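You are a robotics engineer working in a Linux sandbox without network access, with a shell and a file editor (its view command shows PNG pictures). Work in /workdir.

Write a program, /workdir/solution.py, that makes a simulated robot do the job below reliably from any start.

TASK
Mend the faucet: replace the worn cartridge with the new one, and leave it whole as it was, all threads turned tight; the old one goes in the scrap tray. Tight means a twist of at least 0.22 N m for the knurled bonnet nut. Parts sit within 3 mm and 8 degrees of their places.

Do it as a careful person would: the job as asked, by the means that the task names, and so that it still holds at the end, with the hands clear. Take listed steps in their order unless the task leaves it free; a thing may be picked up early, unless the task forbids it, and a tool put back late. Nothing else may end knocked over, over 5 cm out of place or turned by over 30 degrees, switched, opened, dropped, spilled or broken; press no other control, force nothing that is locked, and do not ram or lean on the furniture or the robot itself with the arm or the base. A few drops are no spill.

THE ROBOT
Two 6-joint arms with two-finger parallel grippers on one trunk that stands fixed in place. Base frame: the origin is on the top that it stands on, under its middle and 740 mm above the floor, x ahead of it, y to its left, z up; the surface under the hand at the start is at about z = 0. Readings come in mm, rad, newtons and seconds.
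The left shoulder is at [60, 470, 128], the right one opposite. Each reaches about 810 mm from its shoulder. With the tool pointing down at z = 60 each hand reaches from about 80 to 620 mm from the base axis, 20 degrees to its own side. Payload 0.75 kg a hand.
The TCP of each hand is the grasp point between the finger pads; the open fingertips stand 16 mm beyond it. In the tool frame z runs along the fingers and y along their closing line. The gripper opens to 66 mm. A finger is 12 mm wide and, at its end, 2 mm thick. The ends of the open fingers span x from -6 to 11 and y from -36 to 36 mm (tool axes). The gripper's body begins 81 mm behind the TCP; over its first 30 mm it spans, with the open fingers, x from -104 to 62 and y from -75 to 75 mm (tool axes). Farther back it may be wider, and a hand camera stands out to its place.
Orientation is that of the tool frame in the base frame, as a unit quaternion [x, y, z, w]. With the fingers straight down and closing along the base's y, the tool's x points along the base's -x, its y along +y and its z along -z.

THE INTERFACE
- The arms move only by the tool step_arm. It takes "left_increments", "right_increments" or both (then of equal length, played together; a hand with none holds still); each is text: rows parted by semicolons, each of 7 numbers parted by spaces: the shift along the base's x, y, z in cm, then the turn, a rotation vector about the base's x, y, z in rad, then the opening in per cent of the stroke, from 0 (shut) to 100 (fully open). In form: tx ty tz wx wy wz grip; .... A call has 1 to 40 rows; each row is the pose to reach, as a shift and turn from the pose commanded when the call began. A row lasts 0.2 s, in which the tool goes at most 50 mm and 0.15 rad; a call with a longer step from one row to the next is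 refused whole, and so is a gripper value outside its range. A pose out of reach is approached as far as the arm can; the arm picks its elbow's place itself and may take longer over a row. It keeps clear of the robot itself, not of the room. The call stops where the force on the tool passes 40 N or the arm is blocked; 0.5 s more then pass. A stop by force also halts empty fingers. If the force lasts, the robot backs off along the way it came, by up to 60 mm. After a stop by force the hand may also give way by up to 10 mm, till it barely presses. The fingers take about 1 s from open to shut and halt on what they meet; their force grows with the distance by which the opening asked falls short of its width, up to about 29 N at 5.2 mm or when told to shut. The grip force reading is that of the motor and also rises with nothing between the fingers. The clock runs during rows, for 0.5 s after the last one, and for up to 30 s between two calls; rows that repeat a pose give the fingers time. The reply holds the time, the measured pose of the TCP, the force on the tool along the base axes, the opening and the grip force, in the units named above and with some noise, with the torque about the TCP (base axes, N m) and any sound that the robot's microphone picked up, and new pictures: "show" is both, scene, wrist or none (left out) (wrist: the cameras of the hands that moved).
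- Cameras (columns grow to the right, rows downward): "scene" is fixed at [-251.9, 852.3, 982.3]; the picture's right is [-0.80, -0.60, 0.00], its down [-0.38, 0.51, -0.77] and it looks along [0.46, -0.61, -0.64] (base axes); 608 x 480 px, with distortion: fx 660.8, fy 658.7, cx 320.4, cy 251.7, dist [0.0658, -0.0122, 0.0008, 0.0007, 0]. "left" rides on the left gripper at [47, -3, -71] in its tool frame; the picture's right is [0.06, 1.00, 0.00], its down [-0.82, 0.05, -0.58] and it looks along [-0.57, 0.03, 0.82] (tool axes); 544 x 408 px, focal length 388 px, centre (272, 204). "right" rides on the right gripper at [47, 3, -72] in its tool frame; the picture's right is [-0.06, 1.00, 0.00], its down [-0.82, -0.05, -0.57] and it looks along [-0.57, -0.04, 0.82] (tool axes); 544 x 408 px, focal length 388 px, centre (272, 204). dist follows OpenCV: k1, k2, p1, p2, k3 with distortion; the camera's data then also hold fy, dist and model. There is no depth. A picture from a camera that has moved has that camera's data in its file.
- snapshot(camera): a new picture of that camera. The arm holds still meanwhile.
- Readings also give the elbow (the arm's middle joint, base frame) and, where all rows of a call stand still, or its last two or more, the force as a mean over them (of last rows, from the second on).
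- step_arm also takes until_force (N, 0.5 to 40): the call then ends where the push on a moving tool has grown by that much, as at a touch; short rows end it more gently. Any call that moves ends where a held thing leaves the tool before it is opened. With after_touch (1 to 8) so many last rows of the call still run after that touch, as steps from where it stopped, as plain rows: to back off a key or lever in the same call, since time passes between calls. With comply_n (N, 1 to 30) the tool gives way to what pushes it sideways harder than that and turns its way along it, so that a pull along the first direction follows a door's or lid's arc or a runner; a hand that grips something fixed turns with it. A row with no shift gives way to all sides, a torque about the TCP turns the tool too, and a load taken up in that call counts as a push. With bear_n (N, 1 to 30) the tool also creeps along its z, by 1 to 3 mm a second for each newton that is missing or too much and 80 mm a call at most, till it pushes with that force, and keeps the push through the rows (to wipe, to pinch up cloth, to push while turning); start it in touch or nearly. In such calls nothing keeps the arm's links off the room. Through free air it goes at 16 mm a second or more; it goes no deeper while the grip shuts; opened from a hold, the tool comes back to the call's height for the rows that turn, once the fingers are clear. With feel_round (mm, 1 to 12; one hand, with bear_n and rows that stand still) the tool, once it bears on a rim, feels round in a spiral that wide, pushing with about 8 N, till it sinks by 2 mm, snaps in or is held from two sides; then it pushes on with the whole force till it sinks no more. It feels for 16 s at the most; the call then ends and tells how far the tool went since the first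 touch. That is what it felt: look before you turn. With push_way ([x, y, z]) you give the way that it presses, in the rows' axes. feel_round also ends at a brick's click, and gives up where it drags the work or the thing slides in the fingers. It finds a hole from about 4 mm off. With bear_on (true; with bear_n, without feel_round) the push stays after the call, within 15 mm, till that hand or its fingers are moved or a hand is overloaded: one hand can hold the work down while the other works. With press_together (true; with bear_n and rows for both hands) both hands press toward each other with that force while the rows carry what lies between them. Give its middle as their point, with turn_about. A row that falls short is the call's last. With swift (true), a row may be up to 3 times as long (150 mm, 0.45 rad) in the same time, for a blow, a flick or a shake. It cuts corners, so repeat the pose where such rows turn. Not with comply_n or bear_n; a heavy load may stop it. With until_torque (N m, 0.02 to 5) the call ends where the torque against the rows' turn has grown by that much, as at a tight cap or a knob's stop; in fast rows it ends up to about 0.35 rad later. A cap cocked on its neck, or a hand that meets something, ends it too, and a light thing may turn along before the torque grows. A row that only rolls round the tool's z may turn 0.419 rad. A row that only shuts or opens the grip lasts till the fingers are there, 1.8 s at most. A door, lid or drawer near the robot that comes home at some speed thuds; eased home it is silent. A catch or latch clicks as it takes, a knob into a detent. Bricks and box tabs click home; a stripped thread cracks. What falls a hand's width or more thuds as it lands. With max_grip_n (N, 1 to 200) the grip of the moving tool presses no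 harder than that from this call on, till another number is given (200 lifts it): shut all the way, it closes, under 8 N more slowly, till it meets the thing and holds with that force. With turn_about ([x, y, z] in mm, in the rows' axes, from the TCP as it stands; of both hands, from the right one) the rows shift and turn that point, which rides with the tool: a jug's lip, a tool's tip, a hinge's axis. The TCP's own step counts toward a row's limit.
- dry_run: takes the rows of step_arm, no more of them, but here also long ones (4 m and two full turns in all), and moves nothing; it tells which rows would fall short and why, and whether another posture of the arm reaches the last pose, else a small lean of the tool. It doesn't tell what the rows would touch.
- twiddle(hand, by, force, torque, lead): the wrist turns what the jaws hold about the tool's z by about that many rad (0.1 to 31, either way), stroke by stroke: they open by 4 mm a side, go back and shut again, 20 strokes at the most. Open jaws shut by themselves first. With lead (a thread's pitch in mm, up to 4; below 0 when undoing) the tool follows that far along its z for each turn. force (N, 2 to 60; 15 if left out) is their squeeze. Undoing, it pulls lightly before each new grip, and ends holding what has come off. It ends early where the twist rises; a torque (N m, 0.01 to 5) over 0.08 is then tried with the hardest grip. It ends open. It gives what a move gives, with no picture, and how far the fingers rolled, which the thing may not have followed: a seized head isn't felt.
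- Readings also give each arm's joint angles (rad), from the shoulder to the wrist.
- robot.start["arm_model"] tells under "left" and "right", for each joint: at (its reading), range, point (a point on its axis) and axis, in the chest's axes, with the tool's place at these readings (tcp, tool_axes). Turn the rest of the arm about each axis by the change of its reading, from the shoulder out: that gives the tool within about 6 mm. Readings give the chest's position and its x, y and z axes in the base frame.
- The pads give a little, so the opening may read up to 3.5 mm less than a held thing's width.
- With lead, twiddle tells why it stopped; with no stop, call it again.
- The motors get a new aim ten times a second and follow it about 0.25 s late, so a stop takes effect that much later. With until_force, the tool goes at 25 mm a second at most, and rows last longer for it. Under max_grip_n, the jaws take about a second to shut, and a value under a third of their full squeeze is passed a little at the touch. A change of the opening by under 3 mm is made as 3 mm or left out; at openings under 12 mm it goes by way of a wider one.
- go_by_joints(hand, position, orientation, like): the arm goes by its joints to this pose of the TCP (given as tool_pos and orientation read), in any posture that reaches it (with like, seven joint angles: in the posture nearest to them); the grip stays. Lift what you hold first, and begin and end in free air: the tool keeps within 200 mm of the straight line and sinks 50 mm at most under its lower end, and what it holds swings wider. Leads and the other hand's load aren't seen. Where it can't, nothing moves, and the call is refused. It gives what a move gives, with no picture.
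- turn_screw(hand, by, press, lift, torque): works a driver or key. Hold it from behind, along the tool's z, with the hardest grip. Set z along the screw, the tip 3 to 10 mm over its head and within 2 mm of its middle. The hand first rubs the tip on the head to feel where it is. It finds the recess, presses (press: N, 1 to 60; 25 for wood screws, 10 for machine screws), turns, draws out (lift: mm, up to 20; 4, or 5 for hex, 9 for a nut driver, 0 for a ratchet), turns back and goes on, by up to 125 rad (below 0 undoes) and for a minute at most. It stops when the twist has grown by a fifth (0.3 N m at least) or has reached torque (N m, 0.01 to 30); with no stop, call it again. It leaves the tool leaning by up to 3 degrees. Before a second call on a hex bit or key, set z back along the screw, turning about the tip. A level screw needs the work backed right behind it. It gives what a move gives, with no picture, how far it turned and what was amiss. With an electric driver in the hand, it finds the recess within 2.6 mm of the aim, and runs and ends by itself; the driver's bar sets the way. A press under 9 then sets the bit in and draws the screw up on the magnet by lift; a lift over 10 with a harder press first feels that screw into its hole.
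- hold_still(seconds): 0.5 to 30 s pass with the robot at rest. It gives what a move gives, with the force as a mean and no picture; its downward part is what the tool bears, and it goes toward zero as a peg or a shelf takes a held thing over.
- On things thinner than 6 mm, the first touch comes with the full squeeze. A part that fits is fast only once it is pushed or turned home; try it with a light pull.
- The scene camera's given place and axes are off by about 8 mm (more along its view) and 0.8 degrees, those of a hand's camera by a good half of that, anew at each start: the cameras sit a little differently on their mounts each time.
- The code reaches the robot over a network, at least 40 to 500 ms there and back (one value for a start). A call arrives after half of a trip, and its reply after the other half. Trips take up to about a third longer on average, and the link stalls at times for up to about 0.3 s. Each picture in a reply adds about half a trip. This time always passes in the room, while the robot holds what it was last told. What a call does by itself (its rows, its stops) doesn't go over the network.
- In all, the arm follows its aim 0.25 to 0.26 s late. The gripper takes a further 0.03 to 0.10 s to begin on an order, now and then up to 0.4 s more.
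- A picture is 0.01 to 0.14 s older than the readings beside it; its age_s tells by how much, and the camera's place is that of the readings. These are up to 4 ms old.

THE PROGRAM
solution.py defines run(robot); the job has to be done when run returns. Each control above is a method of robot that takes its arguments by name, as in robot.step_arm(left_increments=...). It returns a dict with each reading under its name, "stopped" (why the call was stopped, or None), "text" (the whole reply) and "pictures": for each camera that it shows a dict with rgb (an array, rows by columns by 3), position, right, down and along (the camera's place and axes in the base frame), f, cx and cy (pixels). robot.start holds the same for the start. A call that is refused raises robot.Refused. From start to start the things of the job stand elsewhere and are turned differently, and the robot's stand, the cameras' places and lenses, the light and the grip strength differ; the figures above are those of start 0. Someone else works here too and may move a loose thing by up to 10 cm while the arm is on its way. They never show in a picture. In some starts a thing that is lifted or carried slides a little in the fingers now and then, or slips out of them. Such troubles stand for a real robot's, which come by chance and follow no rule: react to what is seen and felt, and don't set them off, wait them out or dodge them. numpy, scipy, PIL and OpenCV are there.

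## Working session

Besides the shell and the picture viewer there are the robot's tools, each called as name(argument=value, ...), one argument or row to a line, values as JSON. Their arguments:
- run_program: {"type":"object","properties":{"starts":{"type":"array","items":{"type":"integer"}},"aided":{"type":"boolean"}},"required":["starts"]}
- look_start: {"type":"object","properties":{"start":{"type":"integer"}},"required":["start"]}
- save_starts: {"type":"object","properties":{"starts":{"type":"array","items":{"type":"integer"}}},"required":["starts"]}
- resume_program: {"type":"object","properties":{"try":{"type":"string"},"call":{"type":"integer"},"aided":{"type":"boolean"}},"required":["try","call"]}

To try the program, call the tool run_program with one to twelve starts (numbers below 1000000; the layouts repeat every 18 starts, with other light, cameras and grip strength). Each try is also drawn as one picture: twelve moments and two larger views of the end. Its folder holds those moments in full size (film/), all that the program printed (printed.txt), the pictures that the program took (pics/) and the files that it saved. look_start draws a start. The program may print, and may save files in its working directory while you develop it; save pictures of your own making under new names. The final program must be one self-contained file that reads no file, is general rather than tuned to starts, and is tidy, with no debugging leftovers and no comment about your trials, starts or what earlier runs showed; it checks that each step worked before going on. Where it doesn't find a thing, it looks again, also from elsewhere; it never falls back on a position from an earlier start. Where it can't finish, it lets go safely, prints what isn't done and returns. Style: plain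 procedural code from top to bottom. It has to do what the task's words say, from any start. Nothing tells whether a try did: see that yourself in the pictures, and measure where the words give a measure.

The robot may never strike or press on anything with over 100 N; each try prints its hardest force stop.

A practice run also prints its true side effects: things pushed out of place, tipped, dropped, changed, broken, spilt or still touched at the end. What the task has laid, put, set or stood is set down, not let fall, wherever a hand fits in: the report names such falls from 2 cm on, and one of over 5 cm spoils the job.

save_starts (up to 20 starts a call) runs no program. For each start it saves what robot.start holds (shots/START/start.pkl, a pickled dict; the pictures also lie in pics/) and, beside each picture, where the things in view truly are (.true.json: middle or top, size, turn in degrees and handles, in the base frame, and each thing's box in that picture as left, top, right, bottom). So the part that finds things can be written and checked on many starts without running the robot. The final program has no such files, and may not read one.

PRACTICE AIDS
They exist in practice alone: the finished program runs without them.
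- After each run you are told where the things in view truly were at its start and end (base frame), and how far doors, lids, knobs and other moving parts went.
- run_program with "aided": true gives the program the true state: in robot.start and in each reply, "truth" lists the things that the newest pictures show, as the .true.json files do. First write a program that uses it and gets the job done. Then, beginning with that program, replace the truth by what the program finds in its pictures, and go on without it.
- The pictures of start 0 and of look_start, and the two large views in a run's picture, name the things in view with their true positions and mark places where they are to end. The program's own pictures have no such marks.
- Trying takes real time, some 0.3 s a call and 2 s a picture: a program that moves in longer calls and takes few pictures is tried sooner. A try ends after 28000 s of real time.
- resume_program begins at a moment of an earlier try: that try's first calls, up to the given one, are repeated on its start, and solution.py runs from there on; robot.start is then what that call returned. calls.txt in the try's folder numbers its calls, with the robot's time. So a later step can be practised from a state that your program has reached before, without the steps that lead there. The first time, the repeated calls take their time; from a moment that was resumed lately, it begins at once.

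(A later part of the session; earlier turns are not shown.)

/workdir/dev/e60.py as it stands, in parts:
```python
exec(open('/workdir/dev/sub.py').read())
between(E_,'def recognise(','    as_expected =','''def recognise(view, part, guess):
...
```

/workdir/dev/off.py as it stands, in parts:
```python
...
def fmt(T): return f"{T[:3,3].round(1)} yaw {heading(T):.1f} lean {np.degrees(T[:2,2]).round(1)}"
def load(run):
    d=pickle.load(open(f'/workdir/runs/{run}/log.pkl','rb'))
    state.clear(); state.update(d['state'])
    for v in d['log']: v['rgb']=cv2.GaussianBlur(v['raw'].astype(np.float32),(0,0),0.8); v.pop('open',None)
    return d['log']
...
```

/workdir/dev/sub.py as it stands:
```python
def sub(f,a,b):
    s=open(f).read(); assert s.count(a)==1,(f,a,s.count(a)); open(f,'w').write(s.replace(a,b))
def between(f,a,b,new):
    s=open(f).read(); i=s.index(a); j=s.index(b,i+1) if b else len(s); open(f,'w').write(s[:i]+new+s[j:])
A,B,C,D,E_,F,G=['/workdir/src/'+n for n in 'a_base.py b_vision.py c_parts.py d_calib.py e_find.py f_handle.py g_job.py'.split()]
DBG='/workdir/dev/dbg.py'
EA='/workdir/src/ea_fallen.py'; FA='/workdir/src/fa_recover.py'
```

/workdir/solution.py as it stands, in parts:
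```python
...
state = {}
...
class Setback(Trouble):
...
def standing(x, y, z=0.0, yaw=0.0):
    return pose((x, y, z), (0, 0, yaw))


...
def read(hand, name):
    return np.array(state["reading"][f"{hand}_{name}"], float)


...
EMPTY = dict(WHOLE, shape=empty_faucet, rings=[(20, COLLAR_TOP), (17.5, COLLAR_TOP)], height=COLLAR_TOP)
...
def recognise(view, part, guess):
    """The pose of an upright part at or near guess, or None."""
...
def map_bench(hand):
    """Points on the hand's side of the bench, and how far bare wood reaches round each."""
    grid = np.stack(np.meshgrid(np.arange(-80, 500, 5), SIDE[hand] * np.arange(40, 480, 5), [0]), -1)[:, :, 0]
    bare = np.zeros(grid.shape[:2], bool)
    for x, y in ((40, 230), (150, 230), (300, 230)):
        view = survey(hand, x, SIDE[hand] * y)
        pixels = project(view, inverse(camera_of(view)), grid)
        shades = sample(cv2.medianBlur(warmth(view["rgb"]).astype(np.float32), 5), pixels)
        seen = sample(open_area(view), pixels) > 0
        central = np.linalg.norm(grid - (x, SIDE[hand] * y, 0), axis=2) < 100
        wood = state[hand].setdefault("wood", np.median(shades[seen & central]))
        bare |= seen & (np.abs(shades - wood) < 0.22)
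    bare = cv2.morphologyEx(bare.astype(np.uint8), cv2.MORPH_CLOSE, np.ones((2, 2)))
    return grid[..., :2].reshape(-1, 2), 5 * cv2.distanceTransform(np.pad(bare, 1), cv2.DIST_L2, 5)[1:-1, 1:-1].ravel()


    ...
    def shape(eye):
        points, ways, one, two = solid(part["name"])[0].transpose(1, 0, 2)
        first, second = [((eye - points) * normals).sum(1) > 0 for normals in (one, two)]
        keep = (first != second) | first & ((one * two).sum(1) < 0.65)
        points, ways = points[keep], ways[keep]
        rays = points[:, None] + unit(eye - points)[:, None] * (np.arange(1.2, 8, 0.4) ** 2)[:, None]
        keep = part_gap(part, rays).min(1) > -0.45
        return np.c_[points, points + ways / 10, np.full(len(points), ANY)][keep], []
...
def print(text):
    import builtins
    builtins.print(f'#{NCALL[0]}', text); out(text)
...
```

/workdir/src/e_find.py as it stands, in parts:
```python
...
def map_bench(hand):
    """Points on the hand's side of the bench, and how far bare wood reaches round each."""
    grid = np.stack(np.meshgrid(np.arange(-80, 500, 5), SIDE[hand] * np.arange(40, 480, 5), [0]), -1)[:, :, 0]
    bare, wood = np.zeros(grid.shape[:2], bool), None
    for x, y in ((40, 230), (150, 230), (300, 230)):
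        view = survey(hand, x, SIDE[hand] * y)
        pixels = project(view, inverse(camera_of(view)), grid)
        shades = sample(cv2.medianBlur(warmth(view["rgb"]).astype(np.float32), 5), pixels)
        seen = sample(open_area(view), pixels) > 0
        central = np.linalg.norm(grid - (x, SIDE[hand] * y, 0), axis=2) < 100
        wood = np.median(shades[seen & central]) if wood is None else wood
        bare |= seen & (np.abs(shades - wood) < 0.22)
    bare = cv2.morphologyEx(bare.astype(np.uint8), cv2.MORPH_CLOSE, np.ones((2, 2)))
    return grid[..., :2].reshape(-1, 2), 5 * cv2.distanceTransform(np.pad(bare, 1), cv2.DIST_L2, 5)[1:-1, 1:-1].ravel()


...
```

```bash
cd /workdir; cat src/ea_fallen.py
```

```text
# ---------------------------------------------------------------- recognising a part in any posture
# A solid is a closed profile (radius, height) turned about the part's axis; the lever's has its arm added.

PROFILES = {
    LEVER["name"]: [(6.8, 0), (21.4, 0), (21.9, 20.5), (18.5, 26), (0, 26), (0, 14), (6.8, 14)],
    CAP["name"]: [(23.6, 0), (25.6, 0), (25.6, 13), (24.7, 19), (22.6, 23.2), (18, 26.8), (12.6, 27.7),
                  (12.6, 25.7), (17.5, 24.8), (22.7, 19), (23.6, 13)],
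    NUT["name"]: [(20, 0), (22.5, 0), (22.5, 16), (12.35, 16), (12.35, 13), (20, 13)],
    WORN["name"]: [(0, 0), (17.5, 0), (17.5, 35.5), (11.5, 35.5), (11.5, 51.5), (5, 51.5), (5, 66), (0, 66)],
}
PROFILES[NEW["name"]] = PROFILES[WORN["name"]]
ARM_CORNERS = np.array([(-7.7, -96.5, 19.2), (7.7, -96.5, 19.2), (11, -19, 16.6), (-11, -19, 16.6)])
ARM_TOP = 25.9


def unit(vectors):
    return vectors / (np.linalg.norm(vectors, axis=-1, keepdims=True) + 1e-9)


def box_gap(points, low, high):
    """How far points are outside a box."""
    excess = np.maximum(np.array(low) - points, points - np.array(high))
    return np.linalg.norm(np.maximum(excess, 0), axis=-1) + np.minimum(excess.max(-1), 0)


def mesh_edges(grid, spacing=3.5):
    """Samples along the edges of a closed grid of corners: point, direction and the normals either side."""
    ways = [np.roll(grid, -1, axis) - grid for axis in (0, 1)]
    normals = unit(np.cross(ways[1] + np.roll(ways[1], -1, 0), ways[0]))
    samples = []
    for axis, way in enumerate(ways):
        lengths = np.linalg.norm(way, axis=2) / spacing
        passed = np.cumsum(lengths, axis) - lengths + 0.5
        for i, j in np.ndindex(lengths.shape):
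            for mark in np.arange(np.ceil(passed[i, j]), passed[i, j] + lengths[i, j]):
                point = grid[i, j] + way[i, j] * (mark - passed[i, j]) / lengths[i, j]
                samples.append((point, unit(way[i, j]), normals[i, j], normals[i - axis, j - 1 + axis]))
    return np.array(samples)


@cache
def solid(name):
    """A part's edge samples, and a table over height and radius of the distance from its surface."""
    profile = np.array(PROFILES[name], float)
    angles = np.arange(48) * np.pi / 24
    edges = mesh_edges(np.array([[(r * np.cos(a), r * np.sin(a), z) for a in angles] for r, z in profile]))
    if name == LEVER["name"]:
        top = ARM_CORNERS * (1, 1, 0) + (0, 0, ARM_TOP)
        rings = [np.tile(ARM_CORNERS.mean(0), (4, 1)), ARM_CORNERS, top, np.tile(top.mean(0), (4, 1))]
        edges = np.vstack([edges, mesh_edges(np.array(rings), 5)])
    polygon = np.where(profile == 0, (-5, 0), profile).astype(np.float32)
    table = [[-cv2.pointPolygonTest(polygon, (r, z), True) for r in np.arange(0, 45, 0.5)]
             for z in np.arange(-20, 90, 0.5)]
    return edges, np.array(table)


def part_gap(part, points):
    """How far points in a part's frame are from its surface; 15 mm or more counts as far."""
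    table = solid(part["name"])[1]
    rows = np.clip(2 * points[..., 2] + 40.5, 0, table.shape[0] - 1).astype(int)
    columns = np.clip(2 * np.hypot(points[..., 0], points[..., 1]) + 0.5, 0, table.shape[1] - 1).astype(int)
    if part is not LEVER:
        return table[rows, columns]
    half, _, bottom = [np.interp(points[..., 1], ARM_CORNERS[1:3, 1], ends) for ends in ARM_CORNERS[1:3].T]
    beside = np.max([np.abs(points[..., 0]) - half, bottom - points[..., 2], points[..., 2] - ARM_TOP,
                     ARM_CORNERS[1, 1] - points[..., 1], points[..., 1]], axis=0)
    return np.minimum(table[rows, columns], beside)


def solid_shape(part):
    """A part's shape for an eye on any side: the sharp edges and the contours that show."""
    def shape(eye):
        points, ways, one, two = solid(part["name"])[0].transpose(1, 0, 2)
        first, second = [((eye - points) * normals).sum(1) > 0 for normals in (one, two)]
        keep = (first != second) | first & ((one * two).sum(1) < 0.65)
        points, ways = points[keep], ways[keep]
        rays = points[:, None] + unit(eye - points)[:, None] * (np.arange(1.2, 8, 0.4) ** 2)[:, None]
        keep = part_gap(part, rays).min(1) > -0.45
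        return np.c_[points, points + ways / 10, np.full(len(points), ANY)][keep], []
    return shape


def middle_of(part):
    return np.array([0, 0, part["height"] / 2])


def lowest(part, place):
    """The height of the lowest point of a part."""
    return carry(place, solid(part["name"])[0][:, 0])[:, 2].min()


def edge_maps(view, spread):
    """For twelve directions, how well the picture has an edge that runs so within spread pixels."""
    shades = np.log(view["rgb"] + 25)
    dx, dy = [cv2.Sobel(shades, cv2.CV_32F, *order) for order in ((1, 0), (0, 1))]
    disc = cv2.getStructuringElement(cv2.MORPH_ELLIPSE, (2 * spread + 1,) * 2)
    maps = []
    for angle in np.arange(12) * np.pi / 12:
        cos, sin = float(np.cos(angle)), float(np.sin(angle))
        across, along = np.abs(dy * cos - dx * sin).max(2), np.abs(dx * cos + dy * sin).max(2)
        edge = np.maximum(across - 2 * along, 0) / (across + 0.25)
        maps.append(cv2.GaussianBlur(cv2.dilate(edge, disc), (0, 0), 0.5 + spread / 2))
    return np.where(open_area(view) > 0, maps - 0.7 * np.mean(maps, 0), np.nan).astype(np.float32)


def likeness(sights, part, turn, points):
    """How well the pictures' edges suit a part that is turned so, for its middle at each of the points."""
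    total, count = 0, 0
    for view, camera, maps in sights:
        from_base, centred = inverse(camera), turn @ pose(-middle_of(part))
        outline = solid_shape(part)(carry(inverse(centred), camera[:3, 3] - points.mean(0)))[0]
        starts, ends = [carry(centred, outline[:, k:k + 3]) for k in (0, 3)]
        ways = project(view, from_base, ends + points.mean(0)) - project(view, from_base, starts + points.mean(0))
        bins = np.round(np.arctan2(ways[:, 1], ways[:, 0]) * 12 / np.pi).astype(int) % 12
        x, y, z = (carry(from_base, points).T.astype(np.float32)[:, :, None]
                   + (from_base[:3, :3] @ starts.T).astype(np.float32)[:, None])
        columns, rows = [np.clip(side / z * view["f"] + float(centre + 0.5), 0, size - 1).astype(np.int32)
                         for side, centre, size in zip((x, y), view["centre"], maps.shape[:0:-1])]
        values = maps.ravel()[(bins * maps.shape[1] + rows) * maps.shape[2] + columns]
        total, count = total + np.nansum(values, 1), count + np.isfinite(values).sum(1)
    return total / (count + 60)


def sights_of(views, target, play):
    """The views that have a point in their picture, made ready for a search with this much play (mm)."""
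    sights = []
    for view in views:
        camera = camera_of(view)
        if (np.abs(project(view, inverse(camera), target) - view["centre"]) < view["centre"] + 50).all():
            spread = round(play * view["f"] / np.linalg.norm(target - camera[:3, 3]))
            if ("edges", spread) not in view:
                view["edges", spread] = edge_maps(view, spread)
            sights.append((view, camera, view["edges", spread]))
    return sights


def lattice(*spans):
    return np.stack(np.meshgrid(*[np.arange(-span, span + 1, 4.0) for span in spans]), -1).reshape(-1, 3)


def best_of(sights, part, turn, points):
    scores = likeness(sights, part, turn, points)
    return scores.max(), pose(points[scores.argmax()]) @ turn @ pose(-middle_of(part))


def best_first(choices):
    return sorted(choices, key=lambda choice: -choice[0])


def tint(views, part, place):
    """How much warmer than the bench a part's faces look."""
    points, _, one, two = solid(part["name"])[0].transpose(1, 0, 2)
    shades = []
    for view in views:
        in_camera = inverse(camera_of(view)) @ place
        toward = unit(inverse(in_camera)[:3, 3] - points)
        facing = np.minimum((toward * one).sum(1), (toward * two).sum(1)) > 0.4
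        pixels = project(view, in_camera, points)[None]
        shades += list(warmth(sample(view["rgb"], pixels))[(sample(open_area(view), pixels) > 0) & facing])
    return np.median(shades or [0]) - state[views[0]["hand"]]["wood"]


def refine(views, part, place):
    """Fit a part's pose to several views; returns how well it suits them, and the pose."""
    def placed(values):
        return place @ pose(middle_of(part) + values[:3], values[3:]) @ pose(-middle_of(part))

    def frames(values):
        return [inverse(camera_of(view)) @ placed(values) for view in views]

    middle, shape = carry(place, middle_of(part)), solid_shape(part)
    for angle in (8, 5, 5, 3):
        turns = [pose(turn=turn_of(place)) @ pose(turn=angle * way) for way in np.vstack([np.eye(4, 3), -np.eye(3)])]
        place = best_first([best_of(sights_of(views, middle, 2), part, turn, middle + lattice(8, 8, 8) / 2)
                            for turn in turns])[0][1]
        middle = carry(place, middle_of(part))
    values, agreeing = fit([(view, shape) for view in views], frames, np.zeros(6), np.repeat([4.0, 8], 3), (8, 5, 3))
    share = sum(agreeing) / max(sum(in_sight(view, frame, shape) for view, frame in zip(views, frames(values))), 80)
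    found = placed(values)
    score = likeness(sights_of(views, middle, 0.7), part, pose(turn=turn_of(found)), carry(found, [middle_of(part)]))[0]
    return score * share * (part["tint"][0] < tint(views, part, found) < part["tint"][1]), found


def resting_turns(part):
    """The ways in which a part can lie on a level top."""
    yaws = range(0, 360, 10)
    flat = [pose(turn=(0, 0, yaw)) @ pose(turn=(0, roll, 0))
            for roll in (0, 180) for yaw in (yaws if part is LEVER else [0])]
    droop = pose(turn=(7 * (part is LEVER), 0, 0))
    return flat + [pose(turn=(0, 0, yaw)) @ droop @ pose(turn=(0, roll, 0))
                   for roll in ((90, -90) if part is LEVER else [90]) for yaw in yaws]


def all_turns(part):
    turns = []
    for tilt in range(0, 181, 18):
        for way in np.linspace(0, 2 * np.pi, int(20 * np.sin(np.radians(tilt))) + 1, endpoint=False):
            leant = pose(turn=(tilt * np.cos(way), tilt * np.sin(way), 0))
            turns += [leant @ pose(turn=(0, 0, yaw)) for yaw in (range(0, 360, 15) if part is LEVER else [0])]
    return turns


def over_slab(hand, points):
    return box_gap(carry(inverse(state[hand]["faucet"]), points)[..., :2], SLAB.min(0), SLAB.max(0)) < 0


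def near_wood(views, points):
    """Which points of the bench have bare wood about them."""
    near = np.zeros(len(points), bool)
    for view in views:
        if "wood" not in view:
            wood = (np.abs(warmth(view["rgb"]) - state[view["hand"]]["wood"]) < 0.2) * open_area(view)
            view["wood"] = cv2.blur(wood.astype(np.float32), (90, 90))
        near |= sample(view["wood"], project(view, inverse(camera_of(view)), points)[None])[0] > 0.25
    return near


def rough_places(hand, views, part, around, span):
    """Where on bench or slab the middle of a part may be, the likeliest first."""
    rests = [(turn, lowest(part, turn @ pose(-middle_of(part)))) for turn in resting_turns(part)]
    found = []
    for x, y in product(np.arange(-span, span + 1, 100), repeat=2):
        points = lattice(48, 48, 0) + (around[0] + x, around[1] + y, 0)
        points[:, 2] = SLAB_TOP * over_slab(hand, points)
        points = points[near_wood(views, points) & (points[:, 0] > -60) | (points[:, 2] > 0)
                        | (np.linalg.norm(points[:, :2] - around[:2], axis=1) < 90)]
        points = points[np.linalg.norm(points[:, None, :2] - taken(part), axis=2).min(1) > 25]
        sights = sights_of(views, points.mean(0), 2) if len(points) else []
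        if sights:
            found.append(best_first([best_of(sights, part, turn, points - (0, 0, low)) for turn, low in rests])[0])
    return [carry(place, middle_of(part)) for _, place in best_first(found)]


def credit(hand, part, place):
    """How far a likeness at this pose is to be trusted: not where nothing would bear the part or another
    part stands, and less among the faucet's own edges."""
    middle, low = carry(place, middle_of(part)), lowest(part, place)
    if low > 60:
        return 0.66 * (np.linalg.norm((middle - state[hand]["faucet"][:3, 3])[:2]) < 110)
    borne = -7 < low < 10 and not over_slab(hand, middle) or SLAB_TOP - 7 < middle[2] and low < SLAB_TOP + 8
    return borne and np.linalg.norm(taken(part) - middle[:2], axis=1).min() > 20


def exact_place(views, part, middle):
    """The pose that suits a part best among all with its middle near a point, and how well."""
    sights, points = sights_of(views, middle, 2), lattice(16, 16, 16) + middle
    if len(sights) < 2 or np.ptp([camera[:3, 3] for _, camera, _ in sights], axis=0).max() < 50:
        return 0, None
    found = best_first([best_of(sights, part, turn, points) for turn in all_turns(part)])
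    found = [refine(views, part, place) for _, place in found[:8]]
    return best_first([(score * credit(views[0]["hand"], part, place), place) for score, place in found])[0]


def views_of(hand, point, count, swings, tilt, distance, floor):
    """So many views of a point, from the first of these sides that the arm can get to."""
    views = []
    for swing in swings:
        wishes = point, bearing(hand, point)[0] + swing, tilt, distance, floor
        goal = view_pose(hand, *wishes)
        if len(views) < count and goal[0, 3] < 470 and route_leeway(hand, [raised(goal, 60), goal]) > -0.05:
            views.append(look_at(hand, *wishes))
    return views


def close_views(hand, point):
    """Views of a point from several sides, from high up where tall things may be near."""
    cramped = np.linalg.norm(point[:2] - state[hand]["faucet"][:2, 3]) < 190 or point[0] > 360
    swings = (80, 0, -80, 140, -140, 40, -40, 20, -20)
    return views_of(hand, point, 4, swings, -5, 180, TRAVEL_HEIGHT if cramped else 130)


def likely_points(hand, part, last):
    """Where to look for a part that was last at a point: straight below it, then farther and farther off."""
    faucet = state[hand]["faucet"]
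    if np.linalg.norm(last[:2] - faucet[:2, 3]) < 60 and last[2] > 80:
        yield carry(faucet, (0, 0, max(part["mouth"] + 7, 131)))
    else:
        yield np.r_[last[:2], SLAB_TOP * over_slab(hand, last) + 18]
    views = []
    for radii, span in (((0, 130), 200), ((260,), 300)):
        for radius in radii:
            for angle in np.linspace(0, 2 * np.pi, radius // 25 + 1, endpoint=False):
                point = np.array([last[0] + radius * np.cos(angle), last[1] + radius * np.sin(angle), 0])
                views += views_of(hand, point, 1, (0, 45, -45, 90, -90), -15, 330, TRAVEL_HEIGHT)
        yield from rough_places(hand, views, part, last, span)[:5]


def find_fallen(hand, part):
    """The pose of a part that may lie in any posture, or None."""
    tried, results = [], [(0.09, None)]
    for point in likely_points(hand, part, state["astray"][part["name"]]):
        if all(np.linalg.norm(point - before) > 10 for before in tried):
            tried.append(point)
            results = best_first(results + [exact_place(close_views(hand, point), part, point)])
            if results[0][0] > 0.12:
                break
    return results[0][1]
```

```bash
cd /workdir; cat > dev/e61.py <<'E'
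exec(open('/workdir/dev/sub.py').read())
sub(E_,'''    bare, wood = np.zeros(grid.shape[:2], bool), None
''','''    bare = np.zeros(grid.shape[:2], bool)
''')
sub(E_,'''        wood = np.median(shades[seen & central]) if wood is None else wood
''','''        wood = state[hand].setdefault("wood", np.median(shades[seen & central]))
''')
E
python3 dev/e61.py
cat > dev/t65.py <<'E'
exec(open('/workdir/dev/off.py').read())
for run,ks in (('052_start2034',(35,47,60)),('052_start2052',(36,))):
    L=load(run); state['places']={}
    for k in ks:
        v=L[k]; state['left']['errors']=v['errors']
        for g in (standing(371,-10,0,-115),standing(371,-10,0,-110),standing(340,30,0,-91),standing(400,-50,0,-139)):
            f=recognise(v,EMPTY,g); print(run,k,None if f is None else fmt(f))
E
python3 dev/t65.py; cat src/*.py > solution.py; python3 -m pyflakes solution.py 2>&1 | head; awk 'length>120' solution.py | wc -l; grep -n -B3 '^# -----' solution.py | grep -v '^[0-9]*-$' | head -60
```

```text
052_start2034 35 [371.2  -9.3   0.8] yaw -115.4 lean [ 0. -0.]
052_start2034 35 [371.   -9.2   0.1] yaw -115.0 lean [ 0. -0.]
052_start2034 35 [371.   -9.2   0. ] yaw -115.0 lean [ 0. -0.]
052_start2034 35 [371.   -9.2   0. ] yaw -115.0 lean [ 0. -0.]
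052_start2034 47 [371.   -9.1   0.9] yaw -115.3 lean [ 0. -0.]
052_start2034 47 [370.7  -8.9   0.4] yaw -115.1 lean [ 0. -0.]
052_start2034 47 [370.8  -8.9   0.3] yaw -119.7 lean [ 0. -0.]
052_start2034 47 [370.8  -8.9   0.3] yaw -119.7 lean [ 0. -0.]
052_start2034 60 [371.   -9.    0.6] yaw -115.3 lean [ 0. -0.]
052_start2034 60 [371.   -9.1  -0.2] yaw -114.8 lean [ 0. -0.]
052_start2034 60 [370.9  -8.8  -0.1] yaw -117.8 lean [ 0. -0.]
052_start2034 60 [370.9  -8.8  -0.1] yaw -117.8 lean [ 0. -0.]
052_start2052 36 [370.8 -11.8   1.4] yaw -116.6 lean [ 0. -0.]
052_start2052 36 [370.7 -11.9   0.4] yaw -116.0 lean [ 0. -0.]
052_start2052 36 [370.9 -11.9   1.4] yaw -116.5 lean [ 0. -0.]
052_start2052 36 [370.9 -11.9   1.4] yaw -116.5 lean [ 0. -0.]
python3.13: No module named pyflakes
0
43-    """A step that went amiss and is worth another try."""
46:# ---------------------------------------------------------------- poses
--
98-    return pose(position, (0, 0, yaw)) @ pose(turn=(0, 180 - tilt, 0))
101:# ---------------------------------------------------------------- the arms
--
397-    return leant
400:# ---------------------------------------------------------------- pictures
--
497-    return grid[dot].mean(0)
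500:# ---------------------------------------------------------------- outlines
--
667-    return [ground[row + 26, column + 26] for row, column in peaks]
670:# ---------------------------------------------------------------- the parts' shapes
--
814-    return lambda eye: (finger_outline(width), [])
817:# ---------------------------------------------------------------- finding the faucet, calibrating
--
954-    arm["errors"] = values[:-3]
955-    return placed(values)
957:# ---------------------------------------------------------------- finding the other things
--
1152:# ---------------------------------------------------------------- recognising a part in any posture
--
1448-    return results[0][1]
1451:# ---------------------------------------------------------------- gripping and setting down
--
1652-    lift(hand, 30, pace=8)
1655:# ---------------------------------------------------------------- taking parts off the faucet
--
1760-    draw_out(hand)
1763:# ---------------------------------------------------------------- putting parts on the faucet
--
1814-    open_hand(hand)
1817:# ---------------------------------------------------------------- picking up a part that has fallen
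--
2043-    raise Trouble(f"the {part['name']} cannot be stood upright")
2046:# ---------------------------------------------------------------- the nut's thread
--
2126-    return False
2129:# ---------------------------------------------------------------- the job
```

```bash
cd /workdir; sed -i '1i\\' src/e_find.py; cat src/*.py > solution.py; python3 -m py_compile solution.py; sed -n 953,960p solution.py; cp solution.py /workdir/dev/clean_v1.py
```

```text
        raise Setback(f"the {hand} hand's views of the faucet do not agree")
    arm["errors"] = values[:-3]
    return placed(values)


# ---------------------------------------------------------------- finding the other things

def fit_upright(view, part, guess, reaches=(12, 6, 3)):
```

run_program(
  starts=[3000,3001,3002,3003,3004,3005,3006,3007,3008,3009,3010,3011],
  aided=false,
)

```text
start 3000: the program ran to its end; ended at 1166 s after 720 calls; force stops 0; side effects: none; picture: runs/053_start3000/film.png
truly, at the start (base frame, mm): faucet middle [207.0, 32.0, 59.0], turned -113.0 degrees; new cartridge middle [288.0, 355.0, 37.0], turned 48.0 degrees; chrome dome cap middle [239.0, 18.0, 121.0], turned -113.0 degrees; chrome lever handle middle [205.0, 33.0, 150.0], turned -113.0 degrees; scrap tray top [234.0, -245.0, 4.0], turned -85.0 degrees; faucet leaflet middle [509.0, 223.0, 133.0], turned -85.0 degrees; scrap tray middle [234.0, -245.0, 15.0], turned -85.0 degrees; white parts tray middle [257.0, 336.0, 8.0], turned -58.0 degrees
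truly, at the end (base frame, mm): faucet middle [208.0, 33.0, 59.0], turned -113.0 degrees; chrome dome cap middle [240.0, 19.0, 121.0], turned -114.0 degrees; chrome lever handle middle [206.0, 36.0, 150.0], turned -117.0 degrees; worn cartridge middle [233.0, -245.0, 37.0], turned -133.0 degrees; scrap tray top [234.0, -245.0, 4.0], turned -85.0 degrees; white parts tray middle [256.0, 336.0, 8.0], turned -58.0 degrees; orange crew t-shirt middle [507.0, -418.0, 44.0], its own corners (two of the hem, then the upper outer ends) [[413.0, -425.0, 3.0], [517.0, -399.0, 2.0], [426.0, -546.0, 12.0], [438.0, -358.0, 1.0]], the middle of its top edge [617.0, -449.0, 5.0], 12% lying open; scrap tray middle [234.0, -245.0, 15.0], turned -85.0 degrees; faucet leaflet middle [540.0, 226.0, 133.0], turned -86.0 degrees
Setback: the new cartridge slipped out of the left hand.
Setback: something is in the way of the new cartridge.

start 3001: the program ran to its end; ended at 828 s after 584 calls; force stops 0; side effects: none; picture: runs/053_start3001/film.png
truly, at the start (base frame, mm): faucet middle [227.0, 40.0, 59.0], turned -82.0 degrees; new cartridge middle [305.0, 347.0, 37.0], turned -107.0 degrees; chrome dome cap middle [262.0, 45.0, 121.0], turned -82.0 degrees; chrome lever handle middle [224.0, 39.0, 150.0], turned -82.0 degrees; faucet leaflet middle [558.0, 208.0, 133.0], turned -83.0 degrees; white parts tray middle [334.0, 346.0, 8.0], turned -86.0 degrees; scrap tray middle [291.0, -314.0, 15.0], turned -61.0 degrees
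truly, at the end (base frame, mm): faucet middle [228.0, 40.0, 59.0], turned -82.0 degrees; chrome dome cap middle [263.0, 45.0, 121.0], turned -78.0 degrees; chrome lever handle middle [225.0, 41.0, 150.0], turned -83.0 degrees; worn cartridge middle [291.0, -314.0, 37.0], turned -113.0 degrees; scrap tray top [291.0, -314.0, 4.0], turned -61.0 degrees; scrap tray middle [291.0, -314.0, 15.0], turned -61.0 degrees; white parts tray middle [334.0, 346.0, 8.0], turned -86.0 degrees; orange crew t-shirt middle [557.0, -418.0, 44.0], its own corners (two of the hem, then the upper outer ends) [[463.0, -425.0, 3.0], [567.0, -399.0, 2.0], [476.0, -546.0, 12.0], [488.0, -358.0, 1.0]], the middle of its top edge [667.0, -449.0, 5.0], 12% lying open; faucet leaflet middle [558.0, 208.0, 133.0], turned -83.0 degrees

start 3002: the program ran to its end; ended at 1034 s after 568 calls; force stops 0; side effects: none; picture: runs/053_start3002/film.png
truly, at the start (base frame, mm): faucet middle [211.0, 99.0, 59.0], turned -171.0 degrees; new cartridge middle [282.0, 340.0, 37.0], turned -104.0 degrees; chrome dome cap middle [217.0, 64.0, 121.0], turned -171.0 degrees; chrome lever handle middle [211.0, 101.0, 150.0], turned -171.0 degrees; scrap tray top [317.0, -237.0, 4.0], turned -79.0 degrees; faucet leaflet middle [519.0, 259.0, 133.0], turned -91.0 degrees; white parts tray middle [285.0, 377.0, 8.0], turned -85.0 degrees; orange crew t-shirt middle [507.0, -367.0, 44.0], its own corners (two of the hem, then the upper outer ends) [[413.0, -375.0, 3.0], [517.0, -349.0, 2.0], [426.0, -496.0, 12.0], [438.0, -308.0, 1.0]], the middle of its top edge [617.0, -399.0, 5.0], 12% lying open; scrap tray middle [317.0, -237.0, 15.0], turned -79.0 degrees
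truly, at the end (base frame, mm): faucet middle [207.0, 95.0, 59.0], turned -170.0 degrees; chrome dome cap middle [213.0, 60.0, 121.0], turned -172.0 degrees; chrome lever handle middle [205.0, 97.0, 150.0], turned -168.0 degrees; worn cartridge middle [319.0, -236.0, 37.0], turned 160.0 degrees; scrap tray top [317.0, -237.0, 4.0], turned -79.0 degrees; white parts tray middle [285.0, 377.0, 8.0], turned -85.0 degrees; orange crew t-shirt middle [507.0, -367.0, 44.0], its own corners (two of the hem, then the upper outer ends) [[413.0, -375.0, 3.0], [517.0, -349.0, 2.0], [426.0, -496.0, 12.0], [438.0, -308.0, 1.0]], the middle of its top edge [617.0, -399.0, 5.0], 12% lying open; scrap tray middle [317.0, -237.0, 15.0], turned -79.0 degrees; faucet leaflet middle [519.0, 259.0, 133.0], turned -91.0 degrees

start 3003: the program ran to its end; ended at 857 s after 560 calls; force stops 0; side effects: none; picture: runs/053_start3003/film.png
truly, at the start (base frame, mm): faucet middle [268.0, -67.0, 59.0], turned -83.0 degrees; new cartridge middle [298.0, 273.0, 37.0], turned -77.0 degrees; chrome dome cap middle [303.0, -63.0, 121.0], turned -83.0 degrees; chrome lever handle middle [265.0, -67.0, 150.0], turned -83.0 degrees; scrap tray top [301.0, -315.0, 4.0], turned -66.0 degrees; scrap tray middle [301.0, -315.0, 15.0], turned -66.0 degrees; white parts tray middle [301.0, 241.0, 8.0], turned -86.0 degrees; faucet leaflet middle [524.0, 181.0, 133.0], turned -86.0 degrees; orange crew t-shirt middle [507.0, -468.0, 44.0], its own corners (two of the hem, then the upper outer ends) [[413.0, -475.0, 3.0], [517.0, -449.0, 2.0], [426.0, -596.0, 12.0], [438.0, -408.0, 1.0]], the middle of its top edge [617.0, -499.0, 5.0], 12% lying open
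truly, at the end (base frame, mm): faucet middle [268.0, -68.0, 59.0], turned -84.0 degrees; new cartridge middle [302.0, -65.0, 118.0], turned -82.0 degrees; knurled bonnet nut middle [303.0, -65.0, 117.0], turned -157.0 degrees; chrome dome cap middle [303.0, -65.0, 121.0], turned -90.0 degrees; chrome lever handle middle [266.0, -71.0, 150.0], turned -81.0 degrees; worn cartridge middle [301.0, -314.0, 37.0], turned -110.0 degrees; scrap tray top [301.0, -314.0, 4.0], turned -66.0 degrees; scrap tray middle [301.0, -314.0, 15.0], turned -66.0 degrees; orange crew t-shirt middle [507.0, -468.0, 44.0], its own corners (two of the hem, then the upper outer ends) [[413.0, -475.0, 3.0], [517.0, -449.0, 2.0], [426.0, -596.0, 12.0], [438.0, -408.0, 1.0]], the middle of its top edge [617.0, -499.0, 5.0], 12% lying open; white parts tray middle [301.0, 241.0, 8.0], turned -86.0 degrees; faucet leaflet middle [524.0, 181.0, 133.0], turned -86.0 degrees

start 3004: the program ran to its end; ended at 970 s after 619 calls; force stops 0; side effects: none; picture: runs/053_start3004/film.png
truly, at the start (base frame, mm): faucet middle [311.0, 21.0, 59.0], turned -146.0 degrees; new cartridge middle [383.0, 331.0, 37.0], turned -173.0 degrees; chrome dome cap middle [331.0, -8.0, 121.0], turned -146.0 degrees; chrome lever handle middle [310.0, 23.0, 150.0], turned -146.0 degrees; scrap tray top [319.0, -254.0, 4.0], turned -58.0 degrees; scrap tray middle [319.0, -254.0, 15.0], turned -58.0 degrees; white parts tray middle [351.0, 303.0, 8.0], turned -104.0 degrees; faucet leaflet middle [613.0, 205.0, 133.0], turned -87.0 degrees
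truly, at the end (base frame, mm): faucet middle [311.0, 18.0, 59.0], turned -147.0 degrees; new cartridge middle [330.0, -11.0, 118.0], turned -149.0 degrees; chrome dome cap middle [330.0, -12.0, 121.0], turned -145.0 degrees; chrome lever handle middle [311.0, 21.0, 150.0], turned -149.0 degrees; worn cartridge middle [319.0, -251.0, 37.0], turned -170.0 degrees; scrap tray top [319.0, -254.0, 4.0], turned -58.0 degrees; white parts tray middle [351.0, 303.0, 8.0], turned -104.0 degrees; scrap tray middle [319.0, -254.0, 15.0], turned -58.0 degrees; orange crew t-shirt middle [557.0, -418.0, 44.0], its own corners (two of the hem, then the upper outer ends) [[463.0, -425.0, 3.0], [567.0, -399.0, 2.0], [476.0, -546.0, 12.0], [488.0, -358.0, 1.0]], the middle of its top edge [667.0, -449.0, 5.0], 12% lying open
Setback: the bonnet nut slipped out of the right hand.

start 3005: the program ran to its end; ended at 887 s after 558 calls; force stops 0; side effects: none; picture: runs/053_start3005/film.png
truly, at the start (base frame, mm): faucet middle [232.0, -51.0, 59.0], turned -117.0 degrees; new cartridge middle [350.0, 346.0, 37.0], turned 45.0 degrees; chrome dome cap middle [264.0, -67.0, 121.0], turned -117.0 degrees; chrome lever handle middle [230.0, -50.0, 150.0], turned -117.0 degrees; scrap tray top [282.0, -309.0, 4.0], turned -62.0 degrees; scrap tray middle [282.0, -309.0, 15.0], turned -62.0 degrees; white parts tray middle [312.0, 304.0, 8.0], turned -91.0 degrees; faucet leaflet middle [599.0, 190.0, 133.0], turned -92.0 degrees; orange crew t-shirt middle [557.0, -417.0, 44.0], its own corners (two of the hem, then the upper outer ends) [[463.0, -425.0, 3.0], [567.0, -399.0, 2.0], [476.0, -546.0, 12.0], [488.0, -358.0, 1.0]], the middle of its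 top edge [667.0, -449.0, 5.0], 12% lying open
truly, at the end (base frame, mm): faucet middle [233.0, -53.0, 59.0], turned -118.0 degrees; new cartridge middle [263.0, -69.0, 118.0], turned -118.0 degrees; chrome dome cap middle [264.0, -69.0, 121.0], turned -110.0 degrees; chrome lever handle middle [230.0, -53.0, 150.0], turned -117.0 degrees; worn cartridge middle [281.0, -307.0, 37.0], turned -141.0 degrees; scrap tray top [282.0, -309.0, 4.0], turned -62.0 degrees; scrap tray middle [282.0, -309.0, 15.0], turned -62.0 degrees; white parts tray middle [311.0, 304.0, 8.0], turned -91.0 degrees; orange crew t-shirt middle [557.0, -417.0, 44.0], its own corners (two of the hem, then the upper outer ends) [[463.0, -425.0, 3.0], [567.0, -399.0, 2.0], [476.0, -546.0, 12.0], [488.0, -358.0, 1.0]], the middle of its top edge [667.0, -449.0, 5.0], 12% lying open

start 3006: the program ran to its end; ended at 923 s after 569 calls; force stops 0; side effects: none; picture: runs/053_start3006/film.png
truly, at the start (base frame, mm): faucet middle [343.0, 8.0, 59.0], turned -115.0 degrees; new cartridge middle [334.0, 314.0, 37.0], turned 119.0 degrees; chrome dome cap middle [375.0, -7.0, 121.0], turned -115.0 degrees; chrome lever handle middle [341.0, 9.0, 150.0], turned -115.0 degrees; scrap tray top [330.0, -279.0, 4.0], turned -69.0 degrees; scrap tray middle [330.0, -279.0, 15.0], turned -69.0 degrees; white parts tray middle [327.0, 364.0, 8.0], turned -83.0 degrees; faucet leaflet middle [614.0, 259.0, 133.0], turned -91.0 degrees
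truly, at the end (base frame, mm): faucet middle [344.0, 6.0, 59.0], turned -117.0 degrees; new cartridge middle [375.0, -10.0, 118.0], turned -114.0 degrees; chrome dome cap middle [376.0, -10.0, 121.0], turned -127.0 degrees; chrome lever handle middle [342.0, 7.0, 150.0], turned -117.0 degrees; worn cartridge middle [329.0, -279.0, 37.0], turned -136.0 degrees; scrap tray top [330.0, -279.0, 4.0], turned -69.0 degrees; white parts tray middle [327.0, 364.0, 8.0], turned -83.0 degrees; scrap tray middle [330.0, -279.0, 15.0], turned -69.0 degrees; orange crew t-shirt middle [557.0, -368.0, 44.0], its own corners (two of the hem, then the upper outer ends) [[463.0, -375.0, 3.0], [567.0, -349.0, 2.0], [476.0, -496.0, 12.0], [488.0, -308.0, 1.0]], the middle of its top edge [667.0, -399.0, 5.0], 12% lying open; faucet leaflet middle [614.0, 259.0, 133.0], turned -91.0 degrees

start 3007: the program ran to its end; ended at 782 s after 501 calls; force stops 0; side effects: none; picture: runs/053_start3007/film.png
truly, at the start (base frame, mm): faucet middle [290.0, 57.0, 59.0], turned -106.0 degrees; new cartridge middle [355.0, 275.0, 37.0], turned -6.0 degrees; chrome dome cap middle [324.0, 47.0, 121.0], turned -106.0 degrees; chrome lever handle middle [287.0, 57.0, 150.0], turned -106.0 degrees; scrap tray top [328.0, -228.0, 4.0], turned -73.0 degrees; white parts tray middle [359.0, 308.0, 8.0], turned -92.0 degrees; scrap tray middle [328.0, -228.0, 15.0], turned -73.0 degrees; faucet leaflet middle [587.0, 289.0, 133.0], turned -88.0 degrees
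truly, at the end (base frame, mm): faucet middle [290.0, 57.0, 59.0], turned -106.0 degrees; chrome dome cap middle [324.0, 47.0, 121.0], turned -108.0 degrees; chrome lever handle middle [287.0, 58.0, 150.0], turned -108.0 degrees; worn cartridge middle [325.0, -226.0, 37.0], turned -126.0 degrees; scrap tray top [328.0, -228.0, 4.0], turned -73.0 degrees; white parts tray middle [359.0, 308.0, 8.0], turned -92.0 degrees; scrap tray middle [328.0, -228.0, 15.0], turned -73.0 degrees; orange crew t-shirt middle [557.0, -418.0, 44.0], its own corners (two of the hem, then the upper outer ends) [[463.0, -425.0, 3.0], [567.0, -399.0, 2.0], [476.0, -546.0, 12.0], [488.0, -358.0, 1.0]], the middle of its top edge [667.0, -449.0, 5.0], 12% lying open; faucet leaflet middle [587.0, 289.0, 133.0], turned -88.0 degrees

start 3008: the program ran to its end; ended at 854 s after 573 calls; force stops 0; side effects: none; picture: runs/053_start3008/film.png
truly, at the start (base frame, mm): faucet middle [281.0, -31.0, 59.0], turned -150.0 degrees; new cartridge middle [325.0, 333.0, 37.0], turned -20.0 degrees; chrome dome cap middle [299.0, -61.0, 121.0], turned -150.0 degrees; chrome lever handle middle [280.0, -28.0, 150.0], turned -150.0 degrees; scrap tray top [303.0, -269.0, 4.0], turned -82.0 degrees; scrap tray middle [303.0, -269.0, 15.0], turned -82.0 degrees; white parts tray middle [339.0, 285.0, 8.0], turned -89.0 degrees; faucet leaflet middle [561.0, 293.0, 133.0], turned -91.0 degrees; orange crew t-shirt middle [507.0, -418.0, 44.0], its own corners (two of the hem, then the upper outer ends) [[413.0, -425.0, 3.0], [517.0, -399.0, 2.0], [426.0, -546.0, 12.0], [438.0, -358.0, 1.0]], the middle of its top edge [617.0, -449.0, 5.0], 12% lying open
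truly, at the end (base frame, mm): faucet middle [280.0, -34.0, 59.0], turned -151.0 degrees; new cartridge middle [297.0, -64.0, 118.0], turned -151.0 degrees; chrome dome cap middle [297.0, -65.0, 121.0], turned -159.0 degrees; chrome lever handle middle [280.0, -31.0, 150.0], turned -152.0 degrees; worn cartridge middle [302.0, -265.0, 37.0], turned -171.0 degrees; scrap tray top [303.0, -268.0, 4.0], turned -82.0 degrees; orange crew t-shirt middle [507.0, -418.0, 44.0], its own corners (two of the hem, then the upper outer ends) [[413.0, -425.0, 3.0], [517.0, -399.0, 2.0], [426.0, -546.0, 12.0], [438.0, -358.0, 1.0]], the middle of its top edge [617.0, -449.0, 5.0], 12% lying open; scrap tray middle [303.0, -268.0, 15.0], turned -82.0 degrees; white parts tray middle [339.0, 286.0, 8.0], turned -89.0 degrees; faucet leaflet middle [561.0, 293.0, 133.0], turned -91.0 degrees

start 3009: the program ran to its end; ended at 955 s after 602 calls; force stops 0; side effects: none; picture: runs/053_start3009/film.png
truly, at the start (base frame, mm): faucet middle [354.0, 109.0, 59.0], turned -134.0 degrees; new cartridge middle [329.0, 391.0, 37.0], turned 127.0 degrees; chrome dome cap middle [380.0, 84.0, 121.0], turned -134.0 degrees; chrome lever handle middle [352.0, 110.0, 150.0], turned -134.0 degrees; scrap tray top [330.0, -226.0, 4.0], turned -60.0 degrees; scrap tray middle [330.0, -226.0, 15.0], turned -60.0 degrees; white parts tray middle [292.0, 393.0, 8.0], turned -106.0 degrees; faucet leaflet middle [599.0, 319.0, 133.0], turned -90.0 degrees
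truly, at the end (base frame, mm): faucet middle [353.0, 107.0, 59.0], turned -135.0 degrees; chrome dome cap middle [379.0, 82.0, 121.0], turned -139.0 degrees; chrome lever handle middle [354.0, 110.0, 150.0], turned -139.0 degrees; worn cartridge middle [328.0, -225.0, 37.0], turned -111.0 degrees; scrap tray top [330.0, -226.0, 4.0], turned -60.0 degrees; white parts tray middle [292.0, 393.0, 8.0], turned -106.0 degrees; scrap tray middle [330.0, -226.0, 15.0], turned -60.0 degrees; orange crew t-shirt middle [557.0, -368.0, 44.0], its own corners (two of the hem, then the upper outer ends) [[463.0, -375.0, 3.0], [567.0, -349.0, 2.0], [476.0, -496.0, 12.0], [488.0, -308.0, 1.0]], the middle of its top edge [667.0, -399.0, 5.0], 12% lying open; faucet leaflet middle [599.0, 319.0, 133.0], turned -90.0 degrees

start 3010: the program ran to its end; ended at 1139 s after 712 calls; force stops 0; side effects: none; picture: runs/053_start3010/film.png
truly, at the start (base frame, mm): faucet middle [277.0, 62.0, 59.0], turned -56.0 degrees; new cartridge middle [330.0, 356.0, 37.0], turned -140.0 degrees; chrome dome cap middle [306.0, 81.0, 121.0], turned -56.0 degrees; chrome lever handle middle [274.0, 60.0, 150.0], turned -56.0 degrees; scrap tray top [332.0, -322.0, 4.0], turned -101.0 degrees; white parts tray middle [311.0, 322.0, 8.0], turned -114.0 degrees; faucet leaflet middle [593.0, 187.0, 133.0], turned -98.0 degrees; scrap tray middle [332.0, -322.0, 15.0], turned -101.0 degrees
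truly, at the end (base frame, mm): faucet middle [273.0, 57.0, 59.0], turned -60.0 degrees; chrome dome cap middle [304.0, 74.0, 121.0], turned -61.0 degrees; chrome lever handle middle [271.0, 55.0, 150.0], turned -59.0 degrees; worn cartridge middle [335.0, -321.0, 37.0], turned -54.0 degrees; scrap tray top [332.0, -322.0, 4.0], turned -101.0 degrees; white parts tray middle [311.0, 322.0, 8.0], turned -114.0 degrees; scrap tray middle [332.0, -322.0, 15.0], turned -101.0 degrees; orange crew t-shirt middle [557.0, -418.0, 44.0], its own corners (two of the hem, then the upper outer ends) [[463.0, -425.0, 3.0], [567.0, -399.0, 2.0], [476.0, -546.0, 12.0], [488.0, -358.0, 1.0]], the middle of its top edge [667.0, -449.0, 5.0], 12% lying open
Setback: the worn cartridge slipped out of the right hand.
Setback: the left hand was stopped on its way (stopped in row 1 (right hand): the held thing left the tool; the commanded pose is now the measured one).
Setback: the worn cartridge slipped out of the right hand.

start 3011: the program ran to its end; ended at 868 s after 563 calls; force stops 0; side effects: none; picture: runs/053_start3011/film.png
truly, at the start (base frame, mm): faucet middle [310.0, 14.0, 59.0], turned -24.0 degrees; new cartridge middle [312.0, 249.0, 37.0], turned -87.0 degrees; chrome dome cap middle [324.0, 46.0, 121.0], turned -24.0 degrees; chrome lever handle middle [309.0, 11.0, 150.0], turned -24.0 degrees; scrap tray top [297.0, -291.0, 4.0], turned -109.0 degrees; white parts tray middle [350.0, 239.0, 8.0], turned -114.0 degrees; scrap tray middle [297.0, -291.0, 15.0], turned -109.0 degrees; faucet leaflet middle [565.0, 139.0, 133.0], turned -93.0 degrees
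truly, at the end (base frame, mm): faucet middle [310.0, 11.0, 59.0], turned -26.0 degrees; chrome dome cap middle [325.0, 43.0, 121.0], turned -26.0 degrees; chrome lever handle middle [309.0, 9.0, 150.0], turned -26.0 degrees; worn cartridge middle [299.0, -290.0, 37.0], turned -50.0 degrees; scrap tray top [297.0, -291.0, 4.0], turned -109.0 degrees; scrap tray middle [297.0, -291.0, 15.0], turned -109.0 degrees; orange crew t-shirt middle [507.0, -468.0, 44.0], its own corners (two of the hem, then the upper outer ends) [[413.0, -475.0, 3.0], [517.0, -449.0, 2.0], [426.0, -596.0, 12.0], [438.0, -408.0, 1.0]], the middle of its top edge [617.0, -499.0, 5.0], 12% lying open; white parts tray middle [347.0, 241.0, 8.0], turned -114.0 degrees
```

```bash
cd /workdir; cmp solution.py dev/clean_v1.py && echo same; ls runs/053_start3000 runs/053_start3000/film; ls runs/053_start3000/pics | wc -l; head -c 600 runs/053_start3000/calls.txt; echo; grep -n 'stopped\|left the tool' runs/053_start3000/calls.txt | cut -c1-200 | head
```

```text
same
runs/053_start3000:
calls.txt
film
film.png
pics
printed.txt
solution.py

runs/053_start3000/film:
00_0s.png
01_39s.png
02_89s.png
03_132s.png
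04_184s.png
05_261s.png
06_408s.png
07_560s.png
08_691s.png
09_818s.png
10_1008s.png
11_1166s.png
176
1 2.9 s step_arm
2 6.4 s step_arm
3 9.1 s step_arm
4 10.2 s step_arm
5 13.5 s step_arm
6 16.7 s step_arm
7 17.8 s step_arm
8 19.2 s step_arm
9 20.3 s step_arm
10 24.0 s step_arm
11 25.1 s step_arm
12 27.6 s step_arm
13 28.7 s step_arm
14 32.3 s step_arm
15 33.5 s step_arm
16 35.9 s step_arm
17 37.0 s step_arm
18 39.5 s step_arm
19 40.6 s step_arm
20 45.6 s step_arm
21 46.8 s step_arm
22 51.8 s step_arm
23 52.9 s step_arm
24 54.7 s step_arm
25 55.8 s step_arm
26 57.7 s step_arm
27 58.8 s step_arm
28 61.2 s step_arm
29 64.8 s step_arm
30 65.9 s step_arm
31 67.3 s step_arm
32 68.7 s step_arm
33 7
```

View /workdir/runs/053_start3000/film.png

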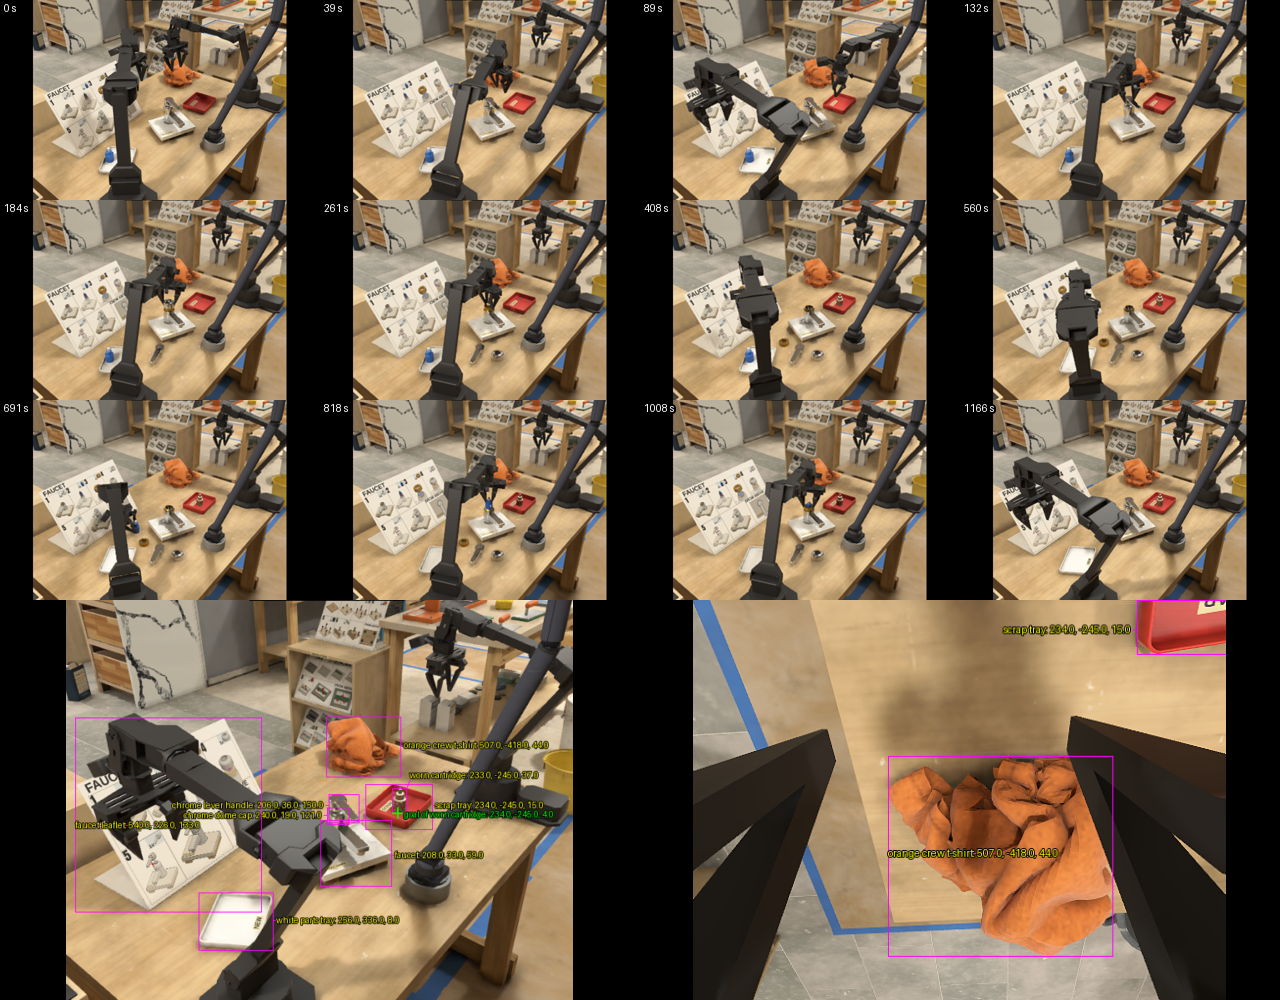

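```bash
cd /workdir; python3 - <<'E'
import cv2,numpy as np
ims=[cv2.imread(f'runs/053_start3000/film/{n}.png') for n in ('07_560s','08_691s','09_818s')]
print(ims[0].shape)
cv2.imwrite('pics/v.png',np.hstack([i[100:420,0:420] for i in ims]))
E
cat runs/053_start3000/printed.txt; ls runs/053_start3000/pics | tr '\n' ' ' | sed 's/[0-9]*_[a-z]*.json //g' | cut -c1-1500
```

```text
(400, 640, 3)
Setback: the new cartridge slipped out of the left hand.
Setback: something is in the way of the new cartridge.
000_left.png 000_right.png 000_scene.png 005_left.png 009_left.png 012_left.png 014_left.png 017_left.png 020_left.png 022_left.png 025_left.png 028_left.png 031_left.png 033_left.png 036_left.png 040_right.png 042_right.png 045_right.png 047_right.png 050_right.png 053_right.png 055_right.png 058_right.png 061_right.png 063_right.png 066_right.png 071_left.png 075_left.png 098_left.png 114_left.png 120_left.png 141_left.png 157_left.png 164_left.png 209_left.png 230_right.png 233_right.png 237_right.png 262_right.png 278_right.png 282_left.png 285_left.png 289_left.png 293_left.png 298_left.png 310_left.png 315_left.png 319_left.png 325_left.png 328_left.png 330_left.png 332_left.png 334_left.png 337_left.png 339_left.png 341_left.png 344_left.png 348_left.png 353_left.png 358_left.png 375_left.png 391_left.png 395_left.png 436_left.png 439_left.png 443_left.png 474_left.png 476_left.png 478_left.png 481_left.png 486_left.png 490_left.png 494_left.png 501_left.png 521_left.png 565_left.png 573_left.png 578_left.png 583_left.png 593_left.png 665_left.png 669_left.png 674_left.png 684_left.png 722_left.png 726_left.png 731_left.png 747_left.png 
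```

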